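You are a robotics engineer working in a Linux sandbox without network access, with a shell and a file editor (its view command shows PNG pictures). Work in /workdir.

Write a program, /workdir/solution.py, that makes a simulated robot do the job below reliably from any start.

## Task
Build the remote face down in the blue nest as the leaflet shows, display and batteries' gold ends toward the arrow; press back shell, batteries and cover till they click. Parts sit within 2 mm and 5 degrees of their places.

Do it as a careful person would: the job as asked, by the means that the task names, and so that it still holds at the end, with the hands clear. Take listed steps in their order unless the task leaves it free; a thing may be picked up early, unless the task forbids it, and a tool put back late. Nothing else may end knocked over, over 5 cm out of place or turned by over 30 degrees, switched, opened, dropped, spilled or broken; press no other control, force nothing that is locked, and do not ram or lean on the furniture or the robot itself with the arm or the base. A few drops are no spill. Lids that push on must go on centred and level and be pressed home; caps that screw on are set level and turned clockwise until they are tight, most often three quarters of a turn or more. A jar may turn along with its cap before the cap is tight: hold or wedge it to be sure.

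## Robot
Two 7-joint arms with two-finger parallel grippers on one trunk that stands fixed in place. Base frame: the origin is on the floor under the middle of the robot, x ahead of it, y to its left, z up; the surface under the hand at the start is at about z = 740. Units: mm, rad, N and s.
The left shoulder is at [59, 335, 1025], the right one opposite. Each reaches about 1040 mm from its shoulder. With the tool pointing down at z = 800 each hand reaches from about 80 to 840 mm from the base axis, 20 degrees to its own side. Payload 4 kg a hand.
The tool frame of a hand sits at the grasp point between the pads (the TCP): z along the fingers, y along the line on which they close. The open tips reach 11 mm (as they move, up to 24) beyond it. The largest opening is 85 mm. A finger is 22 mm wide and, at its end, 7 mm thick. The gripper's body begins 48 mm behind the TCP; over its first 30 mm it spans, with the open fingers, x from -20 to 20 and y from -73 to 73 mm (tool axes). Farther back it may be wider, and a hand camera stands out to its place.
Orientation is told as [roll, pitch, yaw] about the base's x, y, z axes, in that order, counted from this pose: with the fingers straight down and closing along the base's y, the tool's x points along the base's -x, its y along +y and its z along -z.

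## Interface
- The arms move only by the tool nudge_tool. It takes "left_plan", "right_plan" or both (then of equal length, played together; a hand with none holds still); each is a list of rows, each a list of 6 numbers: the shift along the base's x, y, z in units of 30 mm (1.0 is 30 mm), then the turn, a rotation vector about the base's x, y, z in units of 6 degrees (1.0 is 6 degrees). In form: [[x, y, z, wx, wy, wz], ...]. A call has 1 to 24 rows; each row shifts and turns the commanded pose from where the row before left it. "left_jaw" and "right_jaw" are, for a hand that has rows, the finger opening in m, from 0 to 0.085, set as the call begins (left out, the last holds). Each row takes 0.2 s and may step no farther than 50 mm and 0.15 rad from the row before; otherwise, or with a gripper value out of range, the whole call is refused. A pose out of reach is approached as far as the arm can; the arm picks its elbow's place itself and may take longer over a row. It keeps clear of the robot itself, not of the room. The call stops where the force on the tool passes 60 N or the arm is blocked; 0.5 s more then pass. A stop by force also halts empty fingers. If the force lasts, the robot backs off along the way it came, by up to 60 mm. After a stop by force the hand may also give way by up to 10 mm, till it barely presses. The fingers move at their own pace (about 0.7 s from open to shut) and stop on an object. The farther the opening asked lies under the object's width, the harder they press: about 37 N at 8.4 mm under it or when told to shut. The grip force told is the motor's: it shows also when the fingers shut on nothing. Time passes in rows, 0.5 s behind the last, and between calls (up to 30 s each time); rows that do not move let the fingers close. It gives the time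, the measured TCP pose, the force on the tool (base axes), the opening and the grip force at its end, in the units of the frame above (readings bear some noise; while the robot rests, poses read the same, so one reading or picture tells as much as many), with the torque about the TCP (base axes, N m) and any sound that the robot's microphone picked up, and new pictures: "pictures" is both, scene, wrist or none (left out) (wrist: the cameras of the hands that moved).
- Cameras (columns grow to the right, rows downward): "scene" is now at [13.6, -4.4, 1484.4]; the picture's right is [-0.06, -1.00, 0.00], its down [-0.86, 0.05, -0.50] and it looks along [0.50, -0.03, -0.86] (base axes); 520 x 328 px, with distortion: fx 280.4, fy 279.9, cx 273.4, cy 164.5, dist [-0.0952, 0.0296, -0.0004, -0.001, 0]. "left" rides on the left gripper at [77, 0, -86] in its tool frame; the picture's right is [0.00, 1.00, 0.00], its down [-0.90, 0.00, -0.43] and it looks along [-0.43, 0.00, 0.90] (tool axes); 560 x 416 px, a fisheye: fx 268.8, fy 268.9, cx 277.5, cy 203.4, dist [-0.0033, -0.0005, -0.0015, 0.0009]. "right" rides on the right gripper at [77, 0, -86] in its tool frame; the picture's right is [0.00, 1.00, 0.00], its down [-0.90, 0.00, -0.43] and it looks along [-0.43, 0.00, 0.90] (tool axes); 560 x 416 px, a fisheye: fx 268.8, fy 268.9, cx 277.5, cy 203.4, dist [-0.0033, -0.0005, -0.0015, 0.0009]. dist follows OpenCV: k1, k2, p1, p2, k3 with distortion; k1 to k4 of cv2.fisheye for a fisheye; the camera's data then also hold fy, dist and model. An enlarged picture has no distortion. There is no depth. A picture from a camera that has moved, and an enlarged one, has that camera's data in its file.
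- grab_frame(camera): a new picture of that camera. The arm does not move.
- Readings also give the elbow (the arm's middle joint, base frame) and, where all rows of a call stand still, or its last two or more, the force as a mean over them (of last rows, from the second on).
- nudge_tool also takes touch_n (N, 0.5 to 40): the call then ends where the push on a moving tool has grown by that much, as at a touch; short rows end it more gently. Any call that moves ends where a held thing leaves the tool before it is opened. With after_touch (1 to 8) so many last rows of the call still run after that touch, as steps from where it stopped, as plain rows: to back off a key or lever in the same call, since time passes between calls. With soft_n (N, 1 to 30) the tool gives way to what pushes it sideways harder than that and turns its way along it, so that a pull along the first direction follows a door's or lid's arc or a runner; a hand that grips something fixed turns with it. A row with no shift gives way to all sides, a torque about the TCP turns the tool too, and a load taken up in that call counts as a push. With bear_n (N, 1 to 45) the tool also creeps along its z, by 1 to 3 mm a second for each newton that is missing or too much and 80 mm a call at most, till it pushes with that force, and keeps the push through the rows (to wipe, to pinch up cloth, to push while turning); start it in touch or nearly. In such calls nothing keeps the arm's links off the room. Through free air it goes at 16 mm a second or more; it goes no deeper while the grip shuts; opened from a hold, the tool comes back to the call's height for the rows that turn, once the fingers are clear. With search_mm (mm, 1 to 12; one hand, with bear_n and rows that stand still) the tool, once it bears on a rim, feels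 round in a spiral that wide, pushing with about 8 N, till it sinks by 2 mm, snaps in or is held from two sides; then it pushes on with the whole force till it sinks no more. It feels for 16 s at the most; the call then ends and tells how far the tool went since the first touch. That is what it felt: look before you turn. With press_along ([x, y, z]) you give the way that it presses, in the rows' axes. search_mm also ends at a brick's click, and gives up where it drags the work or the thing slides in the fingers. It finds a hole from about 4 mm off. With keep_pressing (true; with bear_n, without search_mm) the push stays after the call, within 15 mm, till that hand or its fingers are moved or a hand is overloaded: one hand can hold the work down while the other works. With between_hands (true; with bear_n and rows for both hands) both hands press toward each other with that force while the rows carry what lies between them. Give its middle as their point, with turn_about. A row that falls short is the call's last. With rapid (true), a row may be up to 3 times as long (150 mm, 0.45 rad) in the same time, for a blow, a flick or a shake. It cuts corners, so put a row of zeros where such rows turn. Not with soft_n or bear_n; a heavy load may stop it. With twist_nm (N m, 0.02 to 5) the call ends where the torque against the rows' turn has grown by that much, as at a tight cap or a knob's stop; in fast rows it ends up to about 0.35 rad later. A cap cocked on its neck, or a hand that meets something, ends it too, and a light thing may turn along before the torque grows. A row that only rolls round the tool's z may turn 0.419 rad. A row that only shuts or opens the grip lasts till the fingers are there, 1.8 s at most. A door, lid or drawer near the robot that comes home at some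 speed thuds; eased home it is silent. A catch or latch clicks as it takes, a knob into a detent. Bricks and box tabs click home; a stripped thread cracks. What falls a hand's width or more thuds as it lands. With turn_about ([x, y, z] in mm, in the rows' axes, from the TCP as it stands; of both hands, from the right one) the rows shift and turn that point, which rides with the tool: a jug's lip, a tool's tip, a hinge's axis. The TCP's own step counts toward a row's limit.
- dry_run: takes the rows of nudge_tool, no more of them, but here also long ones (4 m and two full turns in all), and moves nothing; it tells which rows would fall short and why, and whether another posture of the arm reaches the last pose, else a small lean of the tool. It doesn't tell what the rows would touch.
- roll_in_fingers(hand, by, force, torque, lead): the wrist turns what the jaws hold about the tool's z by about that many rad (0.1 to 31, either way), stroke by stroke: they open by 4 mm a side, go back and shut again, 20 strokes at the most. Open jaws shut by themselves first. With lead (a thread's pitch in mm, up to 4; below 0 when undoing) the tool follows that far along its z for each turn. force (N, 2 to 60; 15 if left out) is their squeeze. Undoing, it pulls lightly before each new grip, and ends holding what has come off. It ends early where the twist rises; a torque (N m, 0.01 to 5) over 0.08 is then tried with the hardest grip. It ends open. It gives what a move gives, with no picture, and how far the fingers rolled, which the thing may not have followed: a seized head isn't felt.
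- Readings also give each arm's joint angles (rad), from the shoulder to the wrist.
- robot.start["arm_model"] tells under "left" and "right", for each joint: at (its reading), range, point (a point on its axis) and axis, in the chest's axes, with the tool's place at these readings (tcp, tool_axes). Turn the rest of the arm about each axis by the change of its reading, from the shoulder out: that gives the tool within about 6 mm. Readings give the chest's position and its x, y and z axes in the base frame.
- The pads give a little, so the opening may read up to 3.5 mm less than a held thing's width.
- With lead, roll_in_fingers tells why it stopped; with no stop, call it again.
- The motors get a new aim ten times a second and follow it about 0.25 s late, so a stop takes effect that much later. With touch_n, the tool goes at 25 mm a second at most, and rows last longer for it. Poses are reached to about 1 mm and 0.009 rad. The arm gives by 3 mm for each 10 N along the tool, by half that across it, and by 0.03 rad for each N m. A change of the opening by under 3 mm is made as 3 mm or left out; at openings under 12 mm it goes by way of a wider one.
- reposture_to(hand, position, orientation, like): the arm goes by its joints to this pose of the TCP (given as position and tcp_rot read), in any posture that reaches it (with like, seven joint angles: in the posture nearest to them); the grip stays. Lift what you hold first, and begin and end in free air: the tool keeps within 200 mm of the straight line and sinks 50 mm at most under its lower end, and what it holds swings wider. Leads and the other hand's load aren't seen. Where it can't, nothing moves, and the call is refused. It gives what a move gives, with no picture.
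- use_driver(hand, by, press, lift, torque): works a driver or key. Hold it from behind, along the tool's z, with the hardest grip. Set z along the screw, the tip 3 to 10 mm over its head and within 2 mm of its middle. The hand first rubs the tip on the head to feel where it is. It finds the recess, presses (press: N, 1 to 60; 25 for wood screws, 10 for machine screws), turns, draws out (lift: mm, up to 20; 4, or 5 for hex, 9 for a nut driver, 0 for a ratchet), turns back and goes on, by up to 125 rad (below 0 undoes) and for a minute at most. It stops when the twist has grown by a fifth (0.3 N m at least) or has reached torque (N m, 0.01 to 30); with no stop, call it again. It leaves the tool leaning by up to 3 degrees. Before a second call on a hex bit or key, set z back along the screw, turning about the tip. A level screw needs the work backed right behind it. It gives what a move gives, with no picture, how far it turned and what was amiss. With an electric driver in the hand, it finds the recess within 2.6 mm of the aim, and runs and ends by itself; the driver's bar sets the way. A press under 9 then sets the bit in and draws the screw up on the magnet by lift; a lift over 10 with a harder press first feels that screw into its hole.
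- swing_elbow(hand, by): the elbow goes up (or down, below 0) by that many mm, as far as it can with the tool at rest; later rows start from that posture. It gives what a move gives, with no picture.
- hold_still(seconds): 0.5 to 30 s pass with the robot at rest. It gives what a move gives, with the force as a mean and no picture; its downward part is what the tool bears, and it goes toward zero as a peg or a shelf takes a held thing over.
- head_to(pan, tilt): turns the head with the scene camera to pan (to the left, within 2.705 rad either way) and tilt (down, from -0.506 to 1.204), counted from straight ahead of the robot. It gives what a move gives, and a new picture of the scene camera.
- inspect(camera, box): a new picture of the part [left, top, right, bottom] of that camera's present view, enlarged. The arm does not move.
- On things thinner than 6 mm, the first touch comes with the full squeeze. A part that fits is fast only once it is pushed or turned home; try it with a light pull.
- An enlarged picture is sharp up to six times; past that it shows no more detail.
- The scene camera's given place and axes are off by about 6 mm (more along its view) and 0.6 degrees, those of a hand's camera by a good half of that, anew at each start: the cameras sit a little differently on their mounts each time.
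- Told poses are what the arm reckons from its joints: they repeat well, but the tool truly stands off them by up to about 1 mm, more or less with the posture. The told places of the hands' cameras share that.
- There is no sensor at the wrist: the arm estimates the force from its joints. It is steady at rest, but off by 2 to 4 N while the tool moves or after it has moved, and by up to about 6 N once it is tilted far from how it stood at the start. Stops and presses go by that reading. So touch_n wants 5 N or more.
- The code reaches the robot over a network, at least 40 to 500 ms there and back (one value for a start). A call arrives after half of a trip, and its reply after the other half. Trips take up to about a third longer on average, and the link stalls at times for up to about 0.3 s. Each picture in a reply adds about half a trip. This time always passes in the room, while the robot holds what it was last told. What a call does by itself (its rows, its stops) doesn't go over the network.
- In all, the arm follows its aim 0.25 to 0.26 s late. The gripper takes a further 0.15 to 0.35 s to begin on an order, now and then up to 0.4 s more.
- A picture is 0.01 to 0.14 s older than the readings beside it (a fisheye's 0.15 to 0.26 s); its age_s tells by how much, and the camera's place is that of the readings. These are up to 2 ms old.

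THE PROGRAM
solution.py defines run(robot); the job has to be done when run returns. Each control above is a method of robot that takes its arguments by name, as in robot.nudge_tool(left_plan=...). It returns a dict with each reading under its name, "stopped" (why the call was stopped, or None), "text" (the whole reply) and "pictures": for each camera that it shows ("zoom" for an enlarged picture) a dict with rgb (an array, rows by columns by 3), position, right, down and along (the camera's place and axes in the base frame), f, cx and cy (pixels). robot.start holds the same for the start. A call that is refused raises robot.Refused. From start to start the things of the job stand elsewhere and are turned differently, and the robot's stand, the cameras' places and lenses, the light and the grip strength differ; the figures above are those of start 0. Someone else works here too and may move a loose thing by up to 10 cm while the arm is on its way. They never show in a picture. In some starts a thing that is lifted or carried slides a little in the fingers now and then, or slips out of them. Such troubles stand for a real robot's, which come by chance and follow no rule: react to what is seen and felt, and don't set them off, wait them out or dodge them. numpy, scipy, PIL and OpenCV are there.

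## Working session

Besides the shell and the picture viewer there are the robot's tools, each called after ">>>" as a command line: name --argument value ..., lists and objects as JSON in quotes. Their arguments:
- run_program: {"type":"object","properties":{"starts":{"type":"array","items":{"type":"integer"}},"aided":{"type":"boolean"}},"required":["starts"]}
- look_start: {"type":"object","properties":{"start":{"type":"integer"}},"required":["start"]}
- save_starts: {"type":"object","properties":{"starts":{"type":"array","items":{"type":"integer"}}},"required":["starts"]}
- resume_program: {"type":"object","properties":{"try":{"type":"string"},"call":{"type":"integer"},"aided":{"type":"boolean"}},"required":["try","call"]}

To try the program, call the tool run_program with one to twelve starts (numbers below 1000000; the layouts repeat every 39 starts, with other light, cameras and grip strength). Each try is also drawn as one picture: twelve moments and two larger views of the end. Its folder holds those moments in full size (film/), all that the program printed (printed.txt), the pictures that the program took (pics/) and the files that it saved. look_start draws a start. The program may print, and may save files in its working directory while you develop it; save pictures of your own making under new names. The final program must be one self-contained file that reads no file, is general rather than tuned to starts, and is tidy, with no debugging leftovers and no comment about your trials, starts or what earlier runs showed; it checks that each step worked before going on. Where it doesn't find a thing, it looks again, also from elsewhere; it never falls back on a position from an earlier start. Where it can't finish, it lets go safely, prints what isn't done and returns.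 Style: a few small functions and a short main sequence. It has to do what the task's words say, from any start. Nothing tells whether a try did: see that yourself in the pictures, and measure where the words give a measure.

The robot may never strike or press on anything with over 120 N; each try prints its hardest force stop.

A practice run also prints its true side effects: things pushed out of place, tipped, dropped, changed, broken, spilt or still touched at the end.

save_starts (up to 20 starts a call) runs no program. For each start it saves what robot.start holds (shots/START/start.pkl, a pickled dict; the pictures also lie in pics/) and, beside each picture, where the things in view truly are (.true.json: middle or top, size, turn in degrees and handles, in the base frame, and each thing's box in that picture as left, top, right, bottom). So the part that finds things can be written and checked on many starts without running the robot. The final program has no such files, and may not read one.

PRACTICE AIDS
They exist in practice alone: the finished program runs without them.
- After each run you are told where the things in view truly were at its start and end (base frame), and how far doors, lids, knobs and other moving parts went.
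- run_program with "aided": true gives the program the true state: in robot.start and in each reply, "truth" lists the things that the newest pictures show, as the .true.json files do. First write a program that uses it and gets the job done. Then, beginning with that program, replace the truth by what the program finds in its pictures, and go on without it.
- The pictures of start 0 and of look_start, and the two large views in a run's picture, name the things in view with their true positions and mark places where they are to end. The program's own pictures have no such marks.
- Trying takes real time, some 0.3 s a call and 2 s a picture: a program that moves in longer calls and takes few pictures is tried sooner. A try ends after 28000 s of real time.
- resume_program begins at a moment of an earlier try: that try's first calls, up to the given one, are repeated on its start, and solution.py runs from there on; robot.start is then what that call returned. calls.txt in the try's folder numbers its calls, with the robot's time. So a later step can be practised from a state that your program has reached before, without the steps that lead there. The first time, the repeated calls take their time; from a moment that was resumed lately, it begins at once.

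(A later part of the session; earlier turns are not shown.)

```bash
cd /workdir && cat src/4_bench.py src/3_arm.py
```

```text
# ---------------------------------------------------------------- the bench


@dataclass(eq=False)
class Part:
    """seat: its place in the front shell's frame. proud: how much higher it rests until it is pressed home.
    drop: how far above its seat the fingers may have to stop. pose: where it was last seen."""
    name: str
    shape: Shape
    seat: np.ndarray
    proud: float = 0.0
    drop: float = 0.0
    pose: np.ndarray = None
    done: bool = False
    clicked: bool = False
    wedged: bool = False
    tries: int = 0
    coaxed: int = 0
    viewpoint: np.ndarray = 0
    failed: list = field(default_factory=list)


class Bench:
    """What is known of the room, and the ways of the arms through it."""

    def __init__(self, robot):
        self.robot, self.arms = robot, [Arm(robot, 'left'), Arm(robot, 'right')]
        self.nest = self.leaflet = self.shell = self.held = None
        self.parts = [
            Part('front shell', FRONT, pose()),
            Part('display', DISPLAY, pose(45.5, 0, 0.7), drop=4),
            Part('keypad', KEYPAD, pose(-13, 0, -0.9), drop=5),
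            Part('infrared window', WINDOW, pose(72.3, 0, 2)),
            Part('circuit board', BOARD, pose(-1, 0, 5)),
            Part('back shell', BACK, pose(0, 0, 4.6), proud=2),
            Part('first battery', BATTERY, pose(-46, 12, 14), proud=5),
            Part('second battery', BATTERY, pose(-46, -12, 14), proud=5),
            Part('battery cover', COVER, pose(-45, 0, 15.2), proud=2)]

    def other(self, arm):
        return self.arms[arm is self.arms[0]]

    def others(self, *parts):
        return [other for other in self.parts if other not in parts and other.pose is not None]

    def seats(self, part):
        return [self.shell @ part.seat @ pose(yaw=yaw) for yaw in ((0, 180) if part.shape.twin else (0,))]

    def offset(self, part, T):
        """How a pose lies relative to the part's seat: x, y, z, yaw, pitch and roll."""
        return min((six(inv(seat) @ T) for seat in self.seats(part)), key=lambda off: abs(off[3]))

    def set_shell(self, T):
        x, y, _, yaw, _, _ = six(T)
        self.shell = pose(x, y, self.nest[2, 3], yaw)

    def clash(self, points, *parts):
        """How far the points would have to rise to clear all but those parts."""
        near = [other for other in self.others(*parts) if norm(points[:, :2] - other.pose[:2, 3], axis=1).min() < 85]
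        return max([sunk(points, self.nest, FIXTURES)] + [sunk(points, other.pose, other.shape.boxes) for other in near])

    def intrusion(self, T):
        """How far a hand reaches into the leaflet; below 0 if it is clear."""
        x, y, z = carried(inv(self.leaflet) @ T, np.r_[BULK, spots((-11, 11), (-45, 45), -15)]).T
        return np.min([x - LEAFLET_SLOPE * z, 215 - abs(y), 265 - z], axis=0).max()

    def parking(self, arm):
        return pose(370, 280 * arm.side + self.nest[1, 3] / 2, 1020, 20 * arm.side)

    def strain(self, arm, T):
        """How awkward a pose is for an arm; infinite if it cannot take it."""
        bulk = carried(T, BULK)
        other = self.parking(self.other(arm))[:2, 3] - [30, 0]
        if not arm.reaches(T) or norm(bulk[:, :2] - other, axis=1).min() < 150 or sunk(bulk, self.nest, FIXTURES, 5) > -8:
            return np.inf
        intrusion, wall = self.intrusion(T), 615 - arm.side * (arm.elbow(T)[1] - self.nest[1, 3])
        if intrusion > -10 or wall < 70 or not (10 < arm.bend(T) < 110 or arm.side * T[1, 2] > 0.85):
            return np.inf
        tight = max(0, intrusion + 35) / 5 + max(0, 130 - wall) / 15 + max(0, norm(arm.wrist(T)) - 690) / 50
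        return (tilt(T) / 30) ** 2 + tight - arm.side * T[1, 3] / 1000

    def roomy(self, arm, T):
        """The nearest pose from which the hand can turn all the way round."""
        x, y, z = cruising(T)[:3, 3]
        out = np.array([min(x, self.nest[0, 3] - 40), np.clip(y, self.nest[1, 3] - 330, self.nest[1, 3] + 330)]) - arm.shoulder[:2]
        swing = 310 * np.sin(np.radians(tilt(T)))
        out *= np.clip(norm(out), min(320 + swing, 510), max(700 - swing, 510)) / norm(out)
        return pose(*(arm.shoulder[:2] + out), z, *six(T)[3:])

    def travel(self, arm, T, opening=None, alone=True):
        """Goes up, across and down to a pose, with the other arm out of the way."""
        if alone:
            self.park(self.other(arm))
        if arm.awry:
            clear = self.roomy(arm, arm.aim)
            arm.move(cruising(arm.aim), raised(clear, max(0, CRUISE + 80 - clear[2, 3])), step=20, touch_n=30)
            arm.unfold()
        start, end = arm.unwound(cruising(arm.aim)), arm.unwound(cruising(T))
        grazing = self.leaflet is not None and max(self.intrusion(pose(*way)) for way in np.linspace(start, end, 20)) > -10
        detour = [self.roomy(arm, arm.aim), self.roomy(arm, T)] if grazing or abs(end[3] - start[3]) > 25 else []
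        arm.move(cruising(arm.aim), *detour, cruising(T), T, opening=opening, rest=2)

    def park(self, arm):
        if norm(arm.aim[:3, 3] - self.parking(arm)[:3, 3]) > 10:
            self.travel(arm, self.parking(arm), alone=False)


# ---------------------------------------------------------------- finding things


def plans_of(bench, views):
    """The views from above, for the part of the table that the leaflet does not hide."""
    def allowed(eye, points):
        eye, ends = (carried(inv(bench.leaflet), p) @ [[1, 0, 0], [0, 1, 0], [-LEAFLET_SLOPE, 0, 1]] for p in (eye, points))
        crossing = eye + (ends - eye) * eye[0] / np.minimum(eye[0] - ends[..., :1], -1)
        hidden = (ends[..., 0] > 0) & (abs(crossing[..., 1]) < 215) & (crossing[..., 2] < 275)
        return ~hidden & (abs(points[..., :2] - bench.nest[:2, 3]) < [390, 600]).all(-1)
    return [Plan(view, allowed) for view in views]


def spot_nest(bench):
    """A first idea of where the nest is, from the head."""
    for pan in (0.0, 0.3, -0.3):
        bench.robot.head_to(pan=pan, tilt=0.87)
        view = View(bench.robot.inspect(camera='scene', box=[150, 44, 390, 284])['pictures']['zoom'])
        for score, T in Plan(view, lambda eye, points: points[..., 0] < 820).search(NEST, 1):
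            if score > 0.4:
                bench.nest = pose(*T[:3, 3])
                return
    raise Setback('the nest was not found')


def overlook(bench, arm, point, turn=15):
    """A wide view from high above a point of the table."""
    out = point - arm.shoulder[:2]
    out *= np.clip(norm(out), 300, 580) / norm(out)
    camera = pose(*(out + arm.shoulder[:2]), TABLE + 350, np.degrees(np.arctan2(out[1], out[0])) + turn * arm.side)
    bench.travel(arm, camera @ pose(77, 0, -86), 85)
    return arm.look(carried(camera, [110, 0, -350]), 460)


def survey(bench, shift=0):
    return [overlook(bench, arm, bench.nest[:2, 3] + [x + shift, (y + shift) * arm.side])
            for arm in bench.arms for x, y in ((-190, 330), (-10, 330), (-10, 110), (-190, 110))]


def spot_leaflet(bench, views):
    """Finds the middle of the leaflet's foot, by the white within its outline."""
    feet = [bench.nest @ pose(x, y, -12, yaw) for x, y, yaw in product(range(80, 230, 7), range(-192, 193, 12), range(-21, 22, 3))]

    def whiteness(inset):
        rim = spots([inset], range(-200, 201, 20), max(0, inset) / LEAFLET_SLOPE)
        rim += [(z * LEAFLET_SLOPE, (210 - inset) * side, z) for z in range(10, 135, 13) for side in (1, -1)]
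        points = np.array([carried(foot, rim) for foot in feet])
        shown = [view.shows(points) for view in views]
        white = sum(sample(colour_share(view.tints, 'white'), view.pixels(points)) * mask for view, mask in zip(views, shown))
        return (white / np.maximum(sum(shown), 1)).mean(1)
    scores = whiteness(4) - whiteness(-7)
    if scores.max() < 0.25:
        raise Setback('the leaflet was not found')
    bench.leaflet = feet[scores.argmax()]


def viewpoint(bench, arm, target, turn, aside, distance=175):
    """A pose from which the hand's camera looks down at a point, leaning toward the shoulder as far as is needed."""
    out = target - arm.shoulder
    frame = pose(*target, np.degrees(np.arctan2(out[1], out[0])))
    hand = pose(yaw=turn * arm.side) @ pose(77 - 0.22 * distance, aside, distance - 86)
    return min((frame @ pose(pitch=-lean) @ hand for lean in range(0, 41, 4)), key=lambda T: bench.strain(arm, T))


def close_views(bench, part, target, size):
    """Two views of a point from side by side: by the arm that has it easiest, but not as the part was last looked at."""
    ways = []
    for arm, turn, middle in product(bench.arms, (30, 105, 180, 255), (0, 45, -45)):
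        poses = [viewpoint(bench, arm, target, turn, middle + aside) for aside in (-42, 42)]
        cost = sum(bench.strain(arm, T) for T in poses) + arm.distance(poses[0]) / 400 + abs(middle) / 45
        ways.append((cost + 2 * (norm(poses[0] - part.viewpoint) < 10), arm, poses))
    cost, arm, poses = min(ways, key=lambda way: way[0])
    part.viewpoint, views = poses[0], []
    for T in poses if cost < np.inf else ():
        bench.travel(arm, T, 85)
        views.append(arm.look(target, size))
    return views


def measure_nest(bench, plans):
    """Sets both hands' cameras right on the nest, and takes the nest's pose from them."""
    found = candidates(plans, NEST)
    if not found:
        raise Setback('the nest was not found')
    x, y, _, yaw, _, _ = six(found[0][1])
    bench.nest, seen = pose(x, y, TABLE + 12, yaw), []
    for arm in bench.arms:
        views = []
        for turn, aside, distance in ((30, 0, 260), (30, -30, 175), (120, 0, 175), (210, 30, 175), (295, 0, 175)):
            T = viewpoint(bench, arm, bench.nest[:3, 3], turn, aside, distance)
            if bench.strain(arm, T) < np.inf:
                bench.travel(arm, T, 85)
                views.append(arm.look(bench.nest[:3, 3], 230))
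        seen.append(calibrate(arm, views, bench.nest))
    bench.nest = bench.shell = seen[0] @ pose(*six(inv(seen[0]) @ seen[1]) / 2)


def overlapped(bench, part, T):
    """The other parts within whose outline the middle of a pose lies."""
    return [other for other in bench.others(part) if sunk(T[None, :3, 3], other.pose, other.shape.boxes) > -999]


def doubtful(bench, part, T):
    """Whether what looks like the part at that pose may well be a piece of another loose part."""
    return part.shape is not DISPLAY and any(not other.done for other in overlapped(bench, part, T))


def leads(bench, part, plans):
    """Where the plans' views may show the part, the likeliest first: score, shape and pose."""
    found = []
    for shape in (WINDOW, FALLEN_WINDOW) if part.shape in WINDOWS else (part.shape,):
        for score, T in candidates(plans, shape):
            within = overlapped(bench, part, T)
            taken = any(other.shape is shape for other in within)
            if not taken and all(norm(T[:3, 3] - lead[2][:3, 3]) > 8 or lead[1] is not shape for lead in found):
                found.append((score / (2 if within and shape is not DISPLAY else 1), shape, T))
    return sorted((lead for lead in found if lead[0] > 0.12), key=lambda lead: -lead[0])


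def drift(bench, views):
    """What to apply to poses from these views so that the nest in them comes to lie on the known one."""
    return bench.nest @ inv(fit(views, NEST, bench.nest, (2, 1.2, 0.7, 0.5), (0.7, 0.7, 0.5, 0.2, 0.1, 0.1))[0])


def examine(bench, part, guess):
    """Looks closely where the part should be. Tells whether it was there."""
    at_nest = norm(guess[:2, 3] - bench.nest[:2, 3]) < 85
    views = close_views(bench, part, (bench.nest if at_nest else guess)[:3, 3], 230 if at_nest else 2 * max(part.shape.size) + 70)
    if not views:
        return False
    if at_nest and part.shape not in (BACK, COVER):
        follow_shell(bench, views)

    def check(shape, T):
        seen = IN_PLACE.get(shape, shape) if norm(bench.offset(part, T)[:4]) < 4 else shape
        T, agreement = best_fit(views, seen, T, (5, 5, seen.bob, 8, seen.sway, seen.sway))
        buried = soft(sunk(carried(T, shape.underside), bench.nest, FIXTURES, -2) - shape.hollow, 2, 4)
        score = agreement * (0.6 + 0.4 * colour_score(views, seen, T)) * (1 - 0.4 * buried)
        return score * (0.8 if doubtful(bench, part, T) else 1) - seen.least, shape, T
    best = check(part.shape, guess)
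    if best[0] < 0.28:
        found = leads(bench, part, plans_of(bench, views))[:4]
        best = max([best] + [check(shape, T) for _, shape, T in found], key=lambda lead: lead[0])
    if best[0] < 0:
        return False
    _, part.shape, part.pose = best
    if at_nest:
        part.pose = drift(bench, views) @ part.pose
    return True


def follow_shell(bench, views):
    """Updates where the front shell sits within the play of the nest. If it is gone, the work begins anew."""
    front, back = (next(part for part in bench.parts if part.shape is shape) for shape in (FRONT, BACK))
    if front.done:
        shape, seat = (BACK, back.seat) if back.done else (RIM, front.seat)
        shift = drift(bench, views)
        T, agreement = fit(views, shape, inv(shift) @ bench.shell @ seat, (1.5, 1, 0.7, 0.5), (1, 1, 0.2, 0.6, 0.05, 0.05))
        if agreement > 0.38:
            bench.set_shell(shift @ T)
        elif not back.done:
            for part in bench.parts:
                part.pose, part.done = None if part.done and part is not front else part.pose, False
            bench.shell = bench.nest
            raise Setback('the front shell has left the nest')


def locate(bench, part):
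    """Finds the part: where it was last seen, else round there, else anywhere on the table."""
    last = part.pose
    if last is not None and examine(bench, part, last):
        return
    part.pose = None
    for shift in (0, 60) if last is None else (None, 0, 60):
        if shift is None:
            arm = min(bench.arms, key=lambda arm: norm(arm.shoulder - last[:3, 3]))
            views = [overlook(bench, arm, last[:2, 3] + [-70, y]) for y in (-50, 50)]
        else:
            views = survey(bench, shift)
        for _, part.shape, T in leads(bench, part, plans_of(bench, views))[:3]:
            if examine(bench, part, T):
                return
    raise Setback(f'the {part.name} was not found')


def take_stock(bench, shift):
    """Finds the nest and all parts."""
    for arm in bench.arms:
        arm.unfold()
    spot_nest(bench)
    views = survey(bench, shift)
    spot_leaflet(bench, views)
    measure_nest(bench, plans_of(bench, views))
    plans, unsure = plans_of(bench, views), []
    for part in sorted(bench.parts, key=lambda part: -part.shape.size[0]):
        score, part.shape, part.pose = (leads(bench, part, plans) or [(0, part.shape, None)])[0]
        if score < 0.3:
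            unsure.append(part)
    for part in unsure:
        with suppress(Setback):
            locate(bench, part)


# ---------------------------------------------------------------- the arms

CRUISE = TABLE + 84     # of the TCP: what hangs from the fingers then clears all parts
MOUNT = pose(-77, 0, 86, 90, 0, 154.5)
BULK = np.array(spots((-20, 20), (-73, 0, 73), 48) + spots((-100, -55), (-28, 28), 68) + spots((-100, -55), (-28, 28), 105)
                + [point for z in (90, 150, 310) for point in spots((-42, 42), (-42, 42), z)], float)


class Setback(Exception):
    """A step did not work; it may after another look."""


class Hopeless(Exception):
    """The job cannot be finished."""


def fingertips(width, opening):
    """Points on the ends of the fingers as they shut from an opening to a width; first one finger's, then the other's."""
    profile = [(-11, 14), (-11, 3), (-10, 0.8), (-8, 0), (-4, 0), (0, 0), (4, 0), (8, 0), (10, 0.8), (11, 3), (11, 14)]
    ys = np.linspace(width / 2 + 0.5, opening / 2 + 7, 4)
    return np.array([(x, side * y, z - tip(width)) for side in (1, -1) for y in ys for x, z in profile])


def sunk(points, T, boxes, margin=1.0):
    """How far the points would have to rise to clear the boxes of a thing at T; below 0 if they are clear."""
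    x, y, z = carried(inv(T), points).T[:, :, None]
    x0, x1, y0, y1, top = boxes.T
    return np.where((x > x0 - margin) & (x < x1 + margin) & (y > y0 - margin) & (y < y1 + margin), top - z, -999).max()


def cruising(T):
    return raised(T, max(0.0, CRUISE - T[2, 3]))


class Arm:
    """One arm with its camera. aim is the pose that it was last told to take; awry, that it needs a new posture."""

    def __init__(self, robot, name):
        self.robot, self.name, self.side = robot, name, 1 if name == 'left' else -1
        self.shoulder = np.array([60.0, 330.0 * self.side, 1025.0])
        self.lens, self.camera_error = robot.start['pictures'][name], np.eye(4)
        self.clicks, self.awry = 0, False
        self.read(robot.start)
        self.aim = self.pose

    def read(self, reply):
        self.pose = pose(*reply[self.name + '_position'], *np.degrees(reply[self.name + '_tcp_rot'])[::-1])
        self.opening = reply[self.name + '_grip_width']
        self.clicks += 'snap' in reply['text'] or 'click' in reply['text']
        self.awry |= reply[self.name + '_joint angles'][5] < 0
        return reply

    def wrist(self, T):
        return carried(T, [0, 0, 309.5]) - self.shoulder

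    def twist(self, T):
        """The wrist's bearing from the shoulder, and the hand's turn from there within the last joint's range."""
        x, y, _ = self.wrist(T)
        bearing = np.degrees(np.arctan2(y, x))
        return bearing, (self.side * (six(T)[3] - bearing) + 18) % 360 - 18

    def reaches(self, T):
        return all(300 < norm(self.wrist(way)) < 724 for way in (T, cruising(T))) and 10 < self.twist(T)[1] < 315

    def elbow(self, T):
        """Where the elbow will be: it swings outward when the hand leans that way or is little twisted."""
        reach = norm(self.wrist(T))
        axis = self.wrist(T) / reach
        out = np.cross([0, 0, self.side], axis) / norm(axis[:2])
        up = np.cross(axis, out) * self.side
        swing = 0.35 * np.arctan2(T[:3, 2] @ out, T[:3, 2] @ up) + np.radians(21 - 0.18 * self.twist(T)[1])
        along = (421 ** 2 - 314 ** 2 + reach ** 2) / (2 * reach)
        return self.shoulder + along * axis + np.sqrt(421 ** 2 - along ** 2) * (np.cos(swing) * up + np.sin(swing) * out)

    def bend(self, T):
        """By how much the hand points lower than the forearm. The wrist cannot be led through 0."""
        forearm = self.shoulder + self.wrist(T) - self.elbow(T)
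        left = np.cross([0, 0, 1], self.wrist(T)) / norm(self.wrist(T)[:2])
        return np.degrees(np.arctan2(np.cross(T[:3, 2], forearm) @ left, -T[:3, 2] @ forearm))

    def unwound(self, T):
        bearing, turn = self.twist(T)
        return np.r_[T[:3, 3], bearing + self.side * turn, six(T)[4:]]

    def distance(self, T):
        return norm(self.unwound(T) - self.unwound(self.aim))

    def unfold(self):
        """Takes a ready posture with the elbow up, from whatever posture the arm is in."""
        self.awry = False
        for x, y, z, yaw in ((400, 270, 1020, 0.17), (430, 150, 1100, 1.6), (450, 300, 1150, 3.0), (330, 330, 1100, 0.5)):
            with suppress(self.robot.Refused):
                self.read(self.robot.reposture_to(hand=self.name, position=[x, y * self.side, z], orientation=[0, 0, yaw * self.side],
                                                  like=[-0.2, 0.25, -0.6, 1.8, 0.15, 1.2, 2.7 - yaw]))
                break
        self.aim = self.pose

    def rows(self, goals, step):
        rows = []
        for here, there in zip([self.aim, *goals], goals):
            start = self.unwound(here)
            way = self.unwound(there) - start
            count = int(np.ceil(max(norm(way[:3]) / step, abs(way[3:]).sum() / 7.5, 0.1)))
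            poses = [pose(*start + np.round(way * i / count, 1)) for i in range(count + 1)]
            rows += [[*(b[:3, 3] - a[:3, 3]) / 30, *Rotation.from_matrix(b[:3, :3] @ a[:3, :3].T).as_rotvec(degrees=True) / 6]
                     for a, b in zip(poses, poses[1:])]
        return rows

    def move(self, *goals, opening=None, step=40.0, rest=0, **settings):
        """Goes through the goals in straight lines. Gives the last reply."""
        rows = self.rows(goals, step) + [[0.0] * 6] * rest
        if opening is not None:
            settings[self.name + '_jaw'] = float(np.clip(opening, 0, 85)) / 1000
        for first in range(0, len(rows), 24):
            reply = self.read(self.robot.nudge_tool(**{self.name + '_plan': rows[first:first + 24]}, **settings))
            if reply['stopped']:
                break
        aim = goals[-1] if goals else self.aim
        off = six(inv(aim) @ self.pose)
        feeling = 'touch_n' in settings
        if reply['stopped'] or not feeling and (norm(off[:3]) > 4 or norm(off[3:]) > 2):
            self.aim = self.pose
        else:
            self.aim = aim if feeling else aim @ pose(*off / 2)
        if not feeling and (reply['stopped'] or norm(off[:3]) > 15 or norm(off[3:]) > 10):
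            self.awry |= not reply['stopped']
            raise Setback(f'the {self.name} arm did not get through: {reply["stopped"]}')
        return reply

    def look(self, target, size):
        """An enlarged picture of a patch round the target."""
        x, y, z = carried(inv(self.pose @ MOUNT), target)
        aside = max(np.hypot(x, y), 1e-6)
        middle = np.array([self.lens['cx'], self.lens['cy']]) + self.lens['f'] * np.arctan2(aside, z) * np.array([x, y]) / aside
        half = np.clip(self.lens['f'] * np.arctan(size / 2 / np.hypot(aside, z)), 47, 165)
        middle = np.clip(middle, half, np.array(self.lens['rgb'].shape[1::-1]) - half)
        reply = self.robot.inspect(camera=self.name, box=[int(v) for v in (*middle - half, *middle + half)])
        return View(reply['pictures']['zoom'], self)
```

```bash
cd /workdir && cat src/1_shapes.py
```

```text
"""Builds the remote control in the blue nest, in the order of the leaflet.

Lengths are in mm, angles in degrees, poses are 4 x 4 matrices in the base frame. A part's frame has x toward the
end that goes to the arrow, z up and its origin in the middle of its underside. A hand's frame sits at the TCP, with
z up along the gripper, y along the closing line and the camera toward -x.
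"""
from contextlib import suppress
from dataclasses import dataclass, field, replace
from functools import cached_property
from itertools import product

import cv2
import numpy as np
from numpy.linalg import inv, norm
from scipy.spatial.transform import Rotation

TABLE = 740.0
GAP = 74.4              # from the middle of the nest to the middle of the gap between it and a tray
LEAFLET_SLOPE = 0.51    # it leans back by that much for each mm of its height

# ---------------------------------------------------------------- poses


def pose(x=0.0, y=0.0, z=0.0, yaw=0.0, pitch=0.0, roll=0.0):
    T = np.eye(4)
    T[:3, :3] = Rotation.from_euler('xyz', [roll, pitch, yaw], degrees=True).as_matrix()
    T[:3, 3] = x, y, z
    return T


def six(T):
    """The arguments of pose() that give T."""
    return np.r_[T[:3, 3], Rotation.from_matrix(T[:3, :3]).as_euler('xyz', degrees=True)[::-1]]


def carried(T, points):
    return np.asarray(points, float) @ T[:3, :3].T + T[:3, 3]


def raised(T, by):
    return pose(z=by) @ T


def level(T):
    return pose(*T[:2, 3], 0, six(T)[3])


def tilt(T):
    return np.degrees(np.arccos(np.clip(T[2, 2], -1, 1)))


def tip(opening):
    """How far the fingertips reach below the TCP."""
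    return 57.5 * np.cos(np.arcsin((opening - 11) / 115)) - 33.0


# ---------------------------------------------------------------- the parts, as seen from above
# An edge sample is x, y, lower z, upper z, the outward normal's x and y, and how the inside differs from the outside.
ANY, LIGHT, DARK, RED, GREEN, GOLD = range(6)
CONTRASTS = np.array([(0, 0, 0), (1, 1, 1), (-1, -1, -1), (3, -3, 0), (-3, 3, 0), (1.5, 1.5, -3)]) / 3


def line(a, b, low, high, shade, step=3.0):
    a, b = np.array(a, float), np.array(b, float)
    count = max(1, round(norm(b - a) / step))
    dx, dy = (b - a) / norm(b - a)
    return [(*(a + (b - a) * (i + 0.5) / count), low, high, dy, -dx, shade) for i in range(count)]


def rect(x0, x1, y0, y1, low, high, shade, corner=0.7, step=3.0):
    (x0, x1), (y0, y1) = sorted((x0, x1)), sorted((y0, y1))
    cx, cy = min(corner, (x1 - x0) / 4), min(corner, (y1 - y0) / 4)
    sides = (((x0 + cx, y0), (x1 - cx, y0)), ((x1, y0 + cy), (x1, y1 - cy)),
             ((x1 - cx, y1), (x0 + cx, y1)), ((x0, y1 - cy), (x0, y0 + cy)))
    return [s for a, b in sides if norm(np.subtract(a, b)) > 1.5 for s in line(a, b, low, high, shade, step)]


def disc(x, y, radius, low, high, shade, count=8):
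    turns = np.arange(count) * 2 * np.pi / count
    return [(x + radius * c, y + radius * s, low, high, c, s, shade) for c, s in zip(np.cos(turns), np.sin(turns))]


def hole(samples):
    return [(x, y, low, high, -nx, -ny, shade) for x, y, low, high, nx, ny, shade in samples]


def spots(xs, ys, z):
    return [(x, y, z) for x, y in product(xs, ys)]


def nest_edges():
    found = rect(-94.6, 94.6, -44.7, 44.7, -12, -2.7, ANY, 3, 4)
    for a, b, c in (((87.3, -8.5), (94, 0), (87.3, 8.5)), ((11.8, -43.2), (41, -37), (11.8, -30.8))):
        found += line(a, b, -2, -2, GOLD, 2) + line(b, c, -2, -2, GOLD, 2) + line(c, a, -2, -2, GOLD, 2)
    return found


def front_edges():
    found = rect(-76.55, 76.55, -25.3, 25.3, 0, 4.6, LIGHT, 6, 4)
    keys = [(26.83, 64.15, -15.2, 15.2), (5.03, 18.11, -6.54, 6.54)]
    for side in (1, -1):
        keys += [(5.03, 18.11, 10.87 * side, 19.46 * side), (-8.3, -1.5, 1.2 * side, 16.75 * side)]
    keys += [(x - 3.2, x + 3.2, y - 5.47, y + 5.47) for x in (-18.39, -29.19, -39.99) for y in (-12.76, 0, 12.76)]
    return found + [s for key in keys for s in hole(rect(*key, 2, 2, LIGHT, 1, 4))]


def keypad_edges():
    rows = [(24.7, (-15.18, 0, 15.18)), (8.2, (-9, 9))] + [(x, (-12.78, 0, 12.78)) for x in (-5.3, -16.1, -26.9)]
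    dots = [s for x, ys in rows for y in ys for s in disc(x, y, 1.93, 6, 6, DARK)]
    return dots + rect(-33.3, 33.7, -21.25, 21.25, 4, 6, ANY, 4)


def component_edges(step):
    found = rect(23.54, 35.66, -6.06, 6.06, 1.2, 2.7, ANY, 1, step) + disc(4.56, 0, 4, 1.2, 12.1, ANY, 16 // step)
    return found + [s for side in (1, -1) for s in rect(-56.7, -49.6, 9 * side, 15 * side, 1.3, 1.3, ANY, 0.7, step)]


def display_edges(frame, foil):
    return (rect(-22, 22, -19, 19, 2, 4.5, frame, 2) + rect(-13.95, 19.15, -16, 16, 4.5, 4.5, foil, 1, 2)
            + rect(-21, -15.95, -15, 15, 4.5, 4.5, RED, 0.7, 2))


def board_edges():
    holes = [s for side in (1, -1) for s in hole(disc(-62.4, 12.9 * side, 1.95, 0, 1.2, ANY))]
    return rect(-69.5, 65.45, -21.45, 21.45, 0, 1.2, ANY, 1) + component_edges(2) + holes


def back_edges():
    found = [(x, y, 0, 16.2 if x > -10 else 10.4, *rest) for x, y, _, _, *rest in
             rect(-76.5, 76.5, -25.3, 25.3, 0, 0, LIGHT, 6, 4)]
    for side in (1, -1):
        found += hole(rect(-68.66, -23.28, 6.28 * side, 17.66 * side, 10.6, 10.6, LIGHT, 3, 4))
    found += rect(-63.45, -62.15, -4.16, 4.16, 10.6, 10.6, DARK, 0.5, 2)
    found += rect(-29.99, -28.69, -4.16, 4.16, 10.6, 10.6, DARK, 0.5, 2)
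    found += rect(-33.5, -25.18, -0.65, 0.65, 10.6, 10.6, DARK, 0.5, 2)
    return found + rect(12.1, 48, -16, 16, 16.8, 16.8, ANY, 1, 4)


def window_edges(half, height, bevel):
    found = []
    for side in (1, -1):
        found += line((half * side, -8 * side), (half * side, 8 * side), 0, height, RED, 1.5)
        found += line(((half - 1) * side, 9 * side), ((1 - half) * side, 9 * side), bevel, height - bevel, RED, half / 8)
    return found


def battery_edges():
    found = []
    for a, b, shade in ((-21, -8, GREEN), (6, 9.5, GREEN), (11.5, 18.5, GOLD)):
        found += line((a, -5.2), (b, -5.2), 0, 0, shade, 1.2) + line((b, 5.2), (a, 5.2), 0, 0, shade, 1.2)
    for turn in np.radians(np.linspace(-50, 50, 9)):
        y, z = 5.2 * np.sin(turn), 5.2 * np.cos(turn)
        found += [(11.15, y, z, z, -1, 0, GOLD), (20.7, y, z, z, 1, 0, GOLD), (-21.2, y, z, z, -1, 0, GREEN)]
    return found


def both_sides(*boxes):
    return [box for x0, x1, y0, y1, top in boxes for box in ((x0, x1, y0, y1, top), (x0, x1, -y1, -y0, top))]


def across(width, xs, y=0.0, yaws=(0, 180)):
    return [(x, y, yaw, width) for x, yaw in product(xs, yaws)]


@dataclass(eq=False)
class Shape:
    """size: half length, half width, height. colours: points on it by the colour that they have.
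    grips: x, y, yaw and width. hold: from the best to the highest level of the fingertips in a grip.
    boxes: its bulk, each from x to x, from y to y and up to a top.
    sway and bob: how far from level, and from the height at which it is thought to be, it is likely to lie.
    hollow: how far other things may reach into it from below. least: the score from which a sighting counts.
    twin: it looks and fits the same after half a turn. rolls: it is a cylinder about x, with its origin on the axis."""
    size: tuple
    edges: list
    colours: dict = field(default_factory=dict)
    grips: list = ()
    hold: tuple = (0, 0)
    boxes: list = ()
    sway: float = 10.0
    bob: float = 5.0
    hollow: float = 0.0
    least: float = 0.42
    twin: bool = False
    rolls: bool = False

    def __post_init__(self):
        length, width, height = self.size
        self.edges = np.array(self.edges, float)
        self.boxes = np.array(self.boxes if len(self.boxes) else [(-length, length, -width, width, height)], float)
        self.underside = np.array(spots(*(np.linspace(-half, half, 3 + int(half / 2)) for half in (length, width)),
                                        -height if self.rolls else 0))


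NEST = Shape(
    (94.6, 44.7, 4), nest_edges(),
    {'blue': spots(range(-80, 81, 20), (-30, 0, 30), -2), 'gold': [(90, 0, -2), (17, -37, -2), (24, -37, -2)]},
    boxes=both_sides((-94.6, 94.6, 0, 44.7, -2), (-73, 73, 21.6, 25.2, 0), (78, 85.6, 10.7, 19.2, 4),
                     (-85.6, -78, 10.7, 19.2, 4), (49, 66.8, 26.8, 34.4, 4), (-66.8, -49, 26.8, 34.4, 4)))
FRONT = Shape(
    (76.55, 25.3, 4.6), front_edges(), {'white': spots((-70, -62, -54, 22, 70), (-17, 0, 17), 2) + spots((35, 55), (-20, 20), 2)},
    across(50.6, (0, -12, 12, -24, 24, -36, 36, -55, 55)), (0.3, 1.1),
    both_sides((-76.5, 76.5, 0, 25.3, 2), (-76.5, 76.5, 23.6, 25.3, 4.6), (-76.5, -74.8, 0, 25.3, 4.6), (69, 76.5, 0, 25.3, 4.6),
               (44, 54, 21.7, 23.6, 8.4), (-61, -51, 21.7, 23.6, 8.4), (-66, -60.5, 10, 16, 8.4)))
RIM = Shape(FRONT.size, rect(-76.55, 76.55, -25.3, 25.3, 0, 4.6, LIGHT, 6, 2))
DISPLAY = Shape(
    (22, 19, 4.5), display_edges(ANY, ANY), {'orange': spots([-18.5], range(-12, 13, 4), 4.5)},
    across(38, (-14, -10, 0, 10)) + across(44, [0], 0, (90, -90)), (0.3, 1.3))
KEYPAD = Shape(
    (33.5, 21.25, 6), keypad_edges(), {'grey': spots((-21.5, -10.7, 1.5, 16), (-16, -6, 6, 16), 6)},
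    across(42.5, (0, -10, 10, -20, 20)) + [grip for y in (0, -10, 10) for grip in across(67, [0], y, (90, -90))], (0.7, 2.3))
WINDOW = Shape(
    (2, 9, 11), window_edges(2, 11, 0), {'red': spots([0], range(-6, 7, 3), 11)},
    across(18, [0]), (4, 6.5), sway=1.5, twin=True)
FALLEN_WINDOW = Shape(
    (5.5, 9, 4), window_edges(5.5, 4, 0.8), {'red': spots((-3, 3), (-6, 0, 6), 3)},
    [(2.5, 0, 0, 18), (-2.5, 0, 180, 18)], (0.2, 0.8), sway=1.5, twin=True)
WINDOWS = WINDOW, FALLEN_WINDOW
BOARD = Shape(
    (69.5, 21.45, 1.2), board_edges(), {'green': spots((-42, -28, -14, 16, 44, 58), (-16, 8, 16), 1.2)},
    across(8, [4.56], 0, range(0, 360, 20)), (4.5, 7.5),
    [(-69.5, 69, -21.45, 21.45, 1.2), (0.5, 8.6, -4, 4, 12.1), (23.5, 35.7, -6, 6, 2.7)])
BACK = Shape(
    (76.5, 25.3, 16.8), back_edges(), {'white': spots((-3, 6, 55, 68), (-16, 0, 16), 16.8) + spots((-72, -55, -40, -18), [0], 10.6)},
    across(50.6, (6, -6, 18, -18, 30, -30)), (3, 6.5), [(-76.5, 76.5, -25.3, 25.3, 10.6), (-12.8, 76.5, -25.3, 25.3, 16.8)], hollow=4)
BATTERY = Shape(
    (22.25, 5.25, 5.25), battery_edges(), {'gold': spots((15, 19), [0], 2), 'green': spots((-16, -4, 8), [0], 2)},
    across(10.5, (0, -12, 12, -18.5, 18.5)), (-3, -1.2), sway=2, rolls=True)
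COVER = Shape(
    (31.3, 25.05, 6.2), rect(-31.3, 31.3, -25.05, 25.05, 0, 5.6, LIGHT, 6, 2),
    {'white': spots((-25, -8, 8, 25), (-19, 0, 19), 6.2), 'other': spots((-38, 38), (-15, 0, 15), 3) + spots((-20, 0, 20), (-32, 32), 3)},
    across(50.1, (0, -10, 10, -18, 18)) + [grip for y in (0, -12, 12) for grip in across(62.6, [0], y, (90, -90))], (0.5, 2.3),
    hollow=4, least=0.7, twin=True)

# In their seats these parts look different, as their outlines run close to their neighbours'.
IN_PLACE = {
    DISPLAY: replace(DISPLAY, edges=display_edges(DARK, LIGHT), bob=2, sway=3),
    WINDOW: replace(WINDOW, edges=rect(-1.9, 1.9, -8.9, 8.9, 11, 11, ANY, 1, 0.8), bob=0.3),
    BOARD: replace(BOARD, edges=component_edges(1)),
    COVER: replace(COVER, edges=rect(-31.3, 31.3, -25.05, 25.05, 5.6, 5.6, LIGHT, 6, 2), colours={}, bob=1, sway=1, least=0.42)}

# What is fixed round the nest, in its frame: table, trays, screw tabs, battery cradles, rests, bin and walls.
FIXTURES = np.array(
    [*NEST.boxes, (-900, 900, -900, 900, -12)]
    + both_sides((-92.5, 92.5, 104, 329, -8), (-11, 11, 45, 67, -7), (-11, 11, 82, 104, -7), (-11, 11, 329, 351, -7))
    + [(-54, -42, y + side - 1.2, y + side + 1.2, 4.7) for y in (-215.7, -290.7) for side in (-6.9, 6.9)]
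    + [(-65.5, 65.5, 111, 159, 0), (-80, -20, 197, 233, 0), (33, 67, 202, 228, 0), (-55, 55, 281, 307, 0),
       (24.5, 75.5, -240, -190, 0), (44, 56, -298.5, -285.5, 0), (155, 400, 380, 560, 125)]
    + both_sides((-900, 900, 612, 900, 900)))
```

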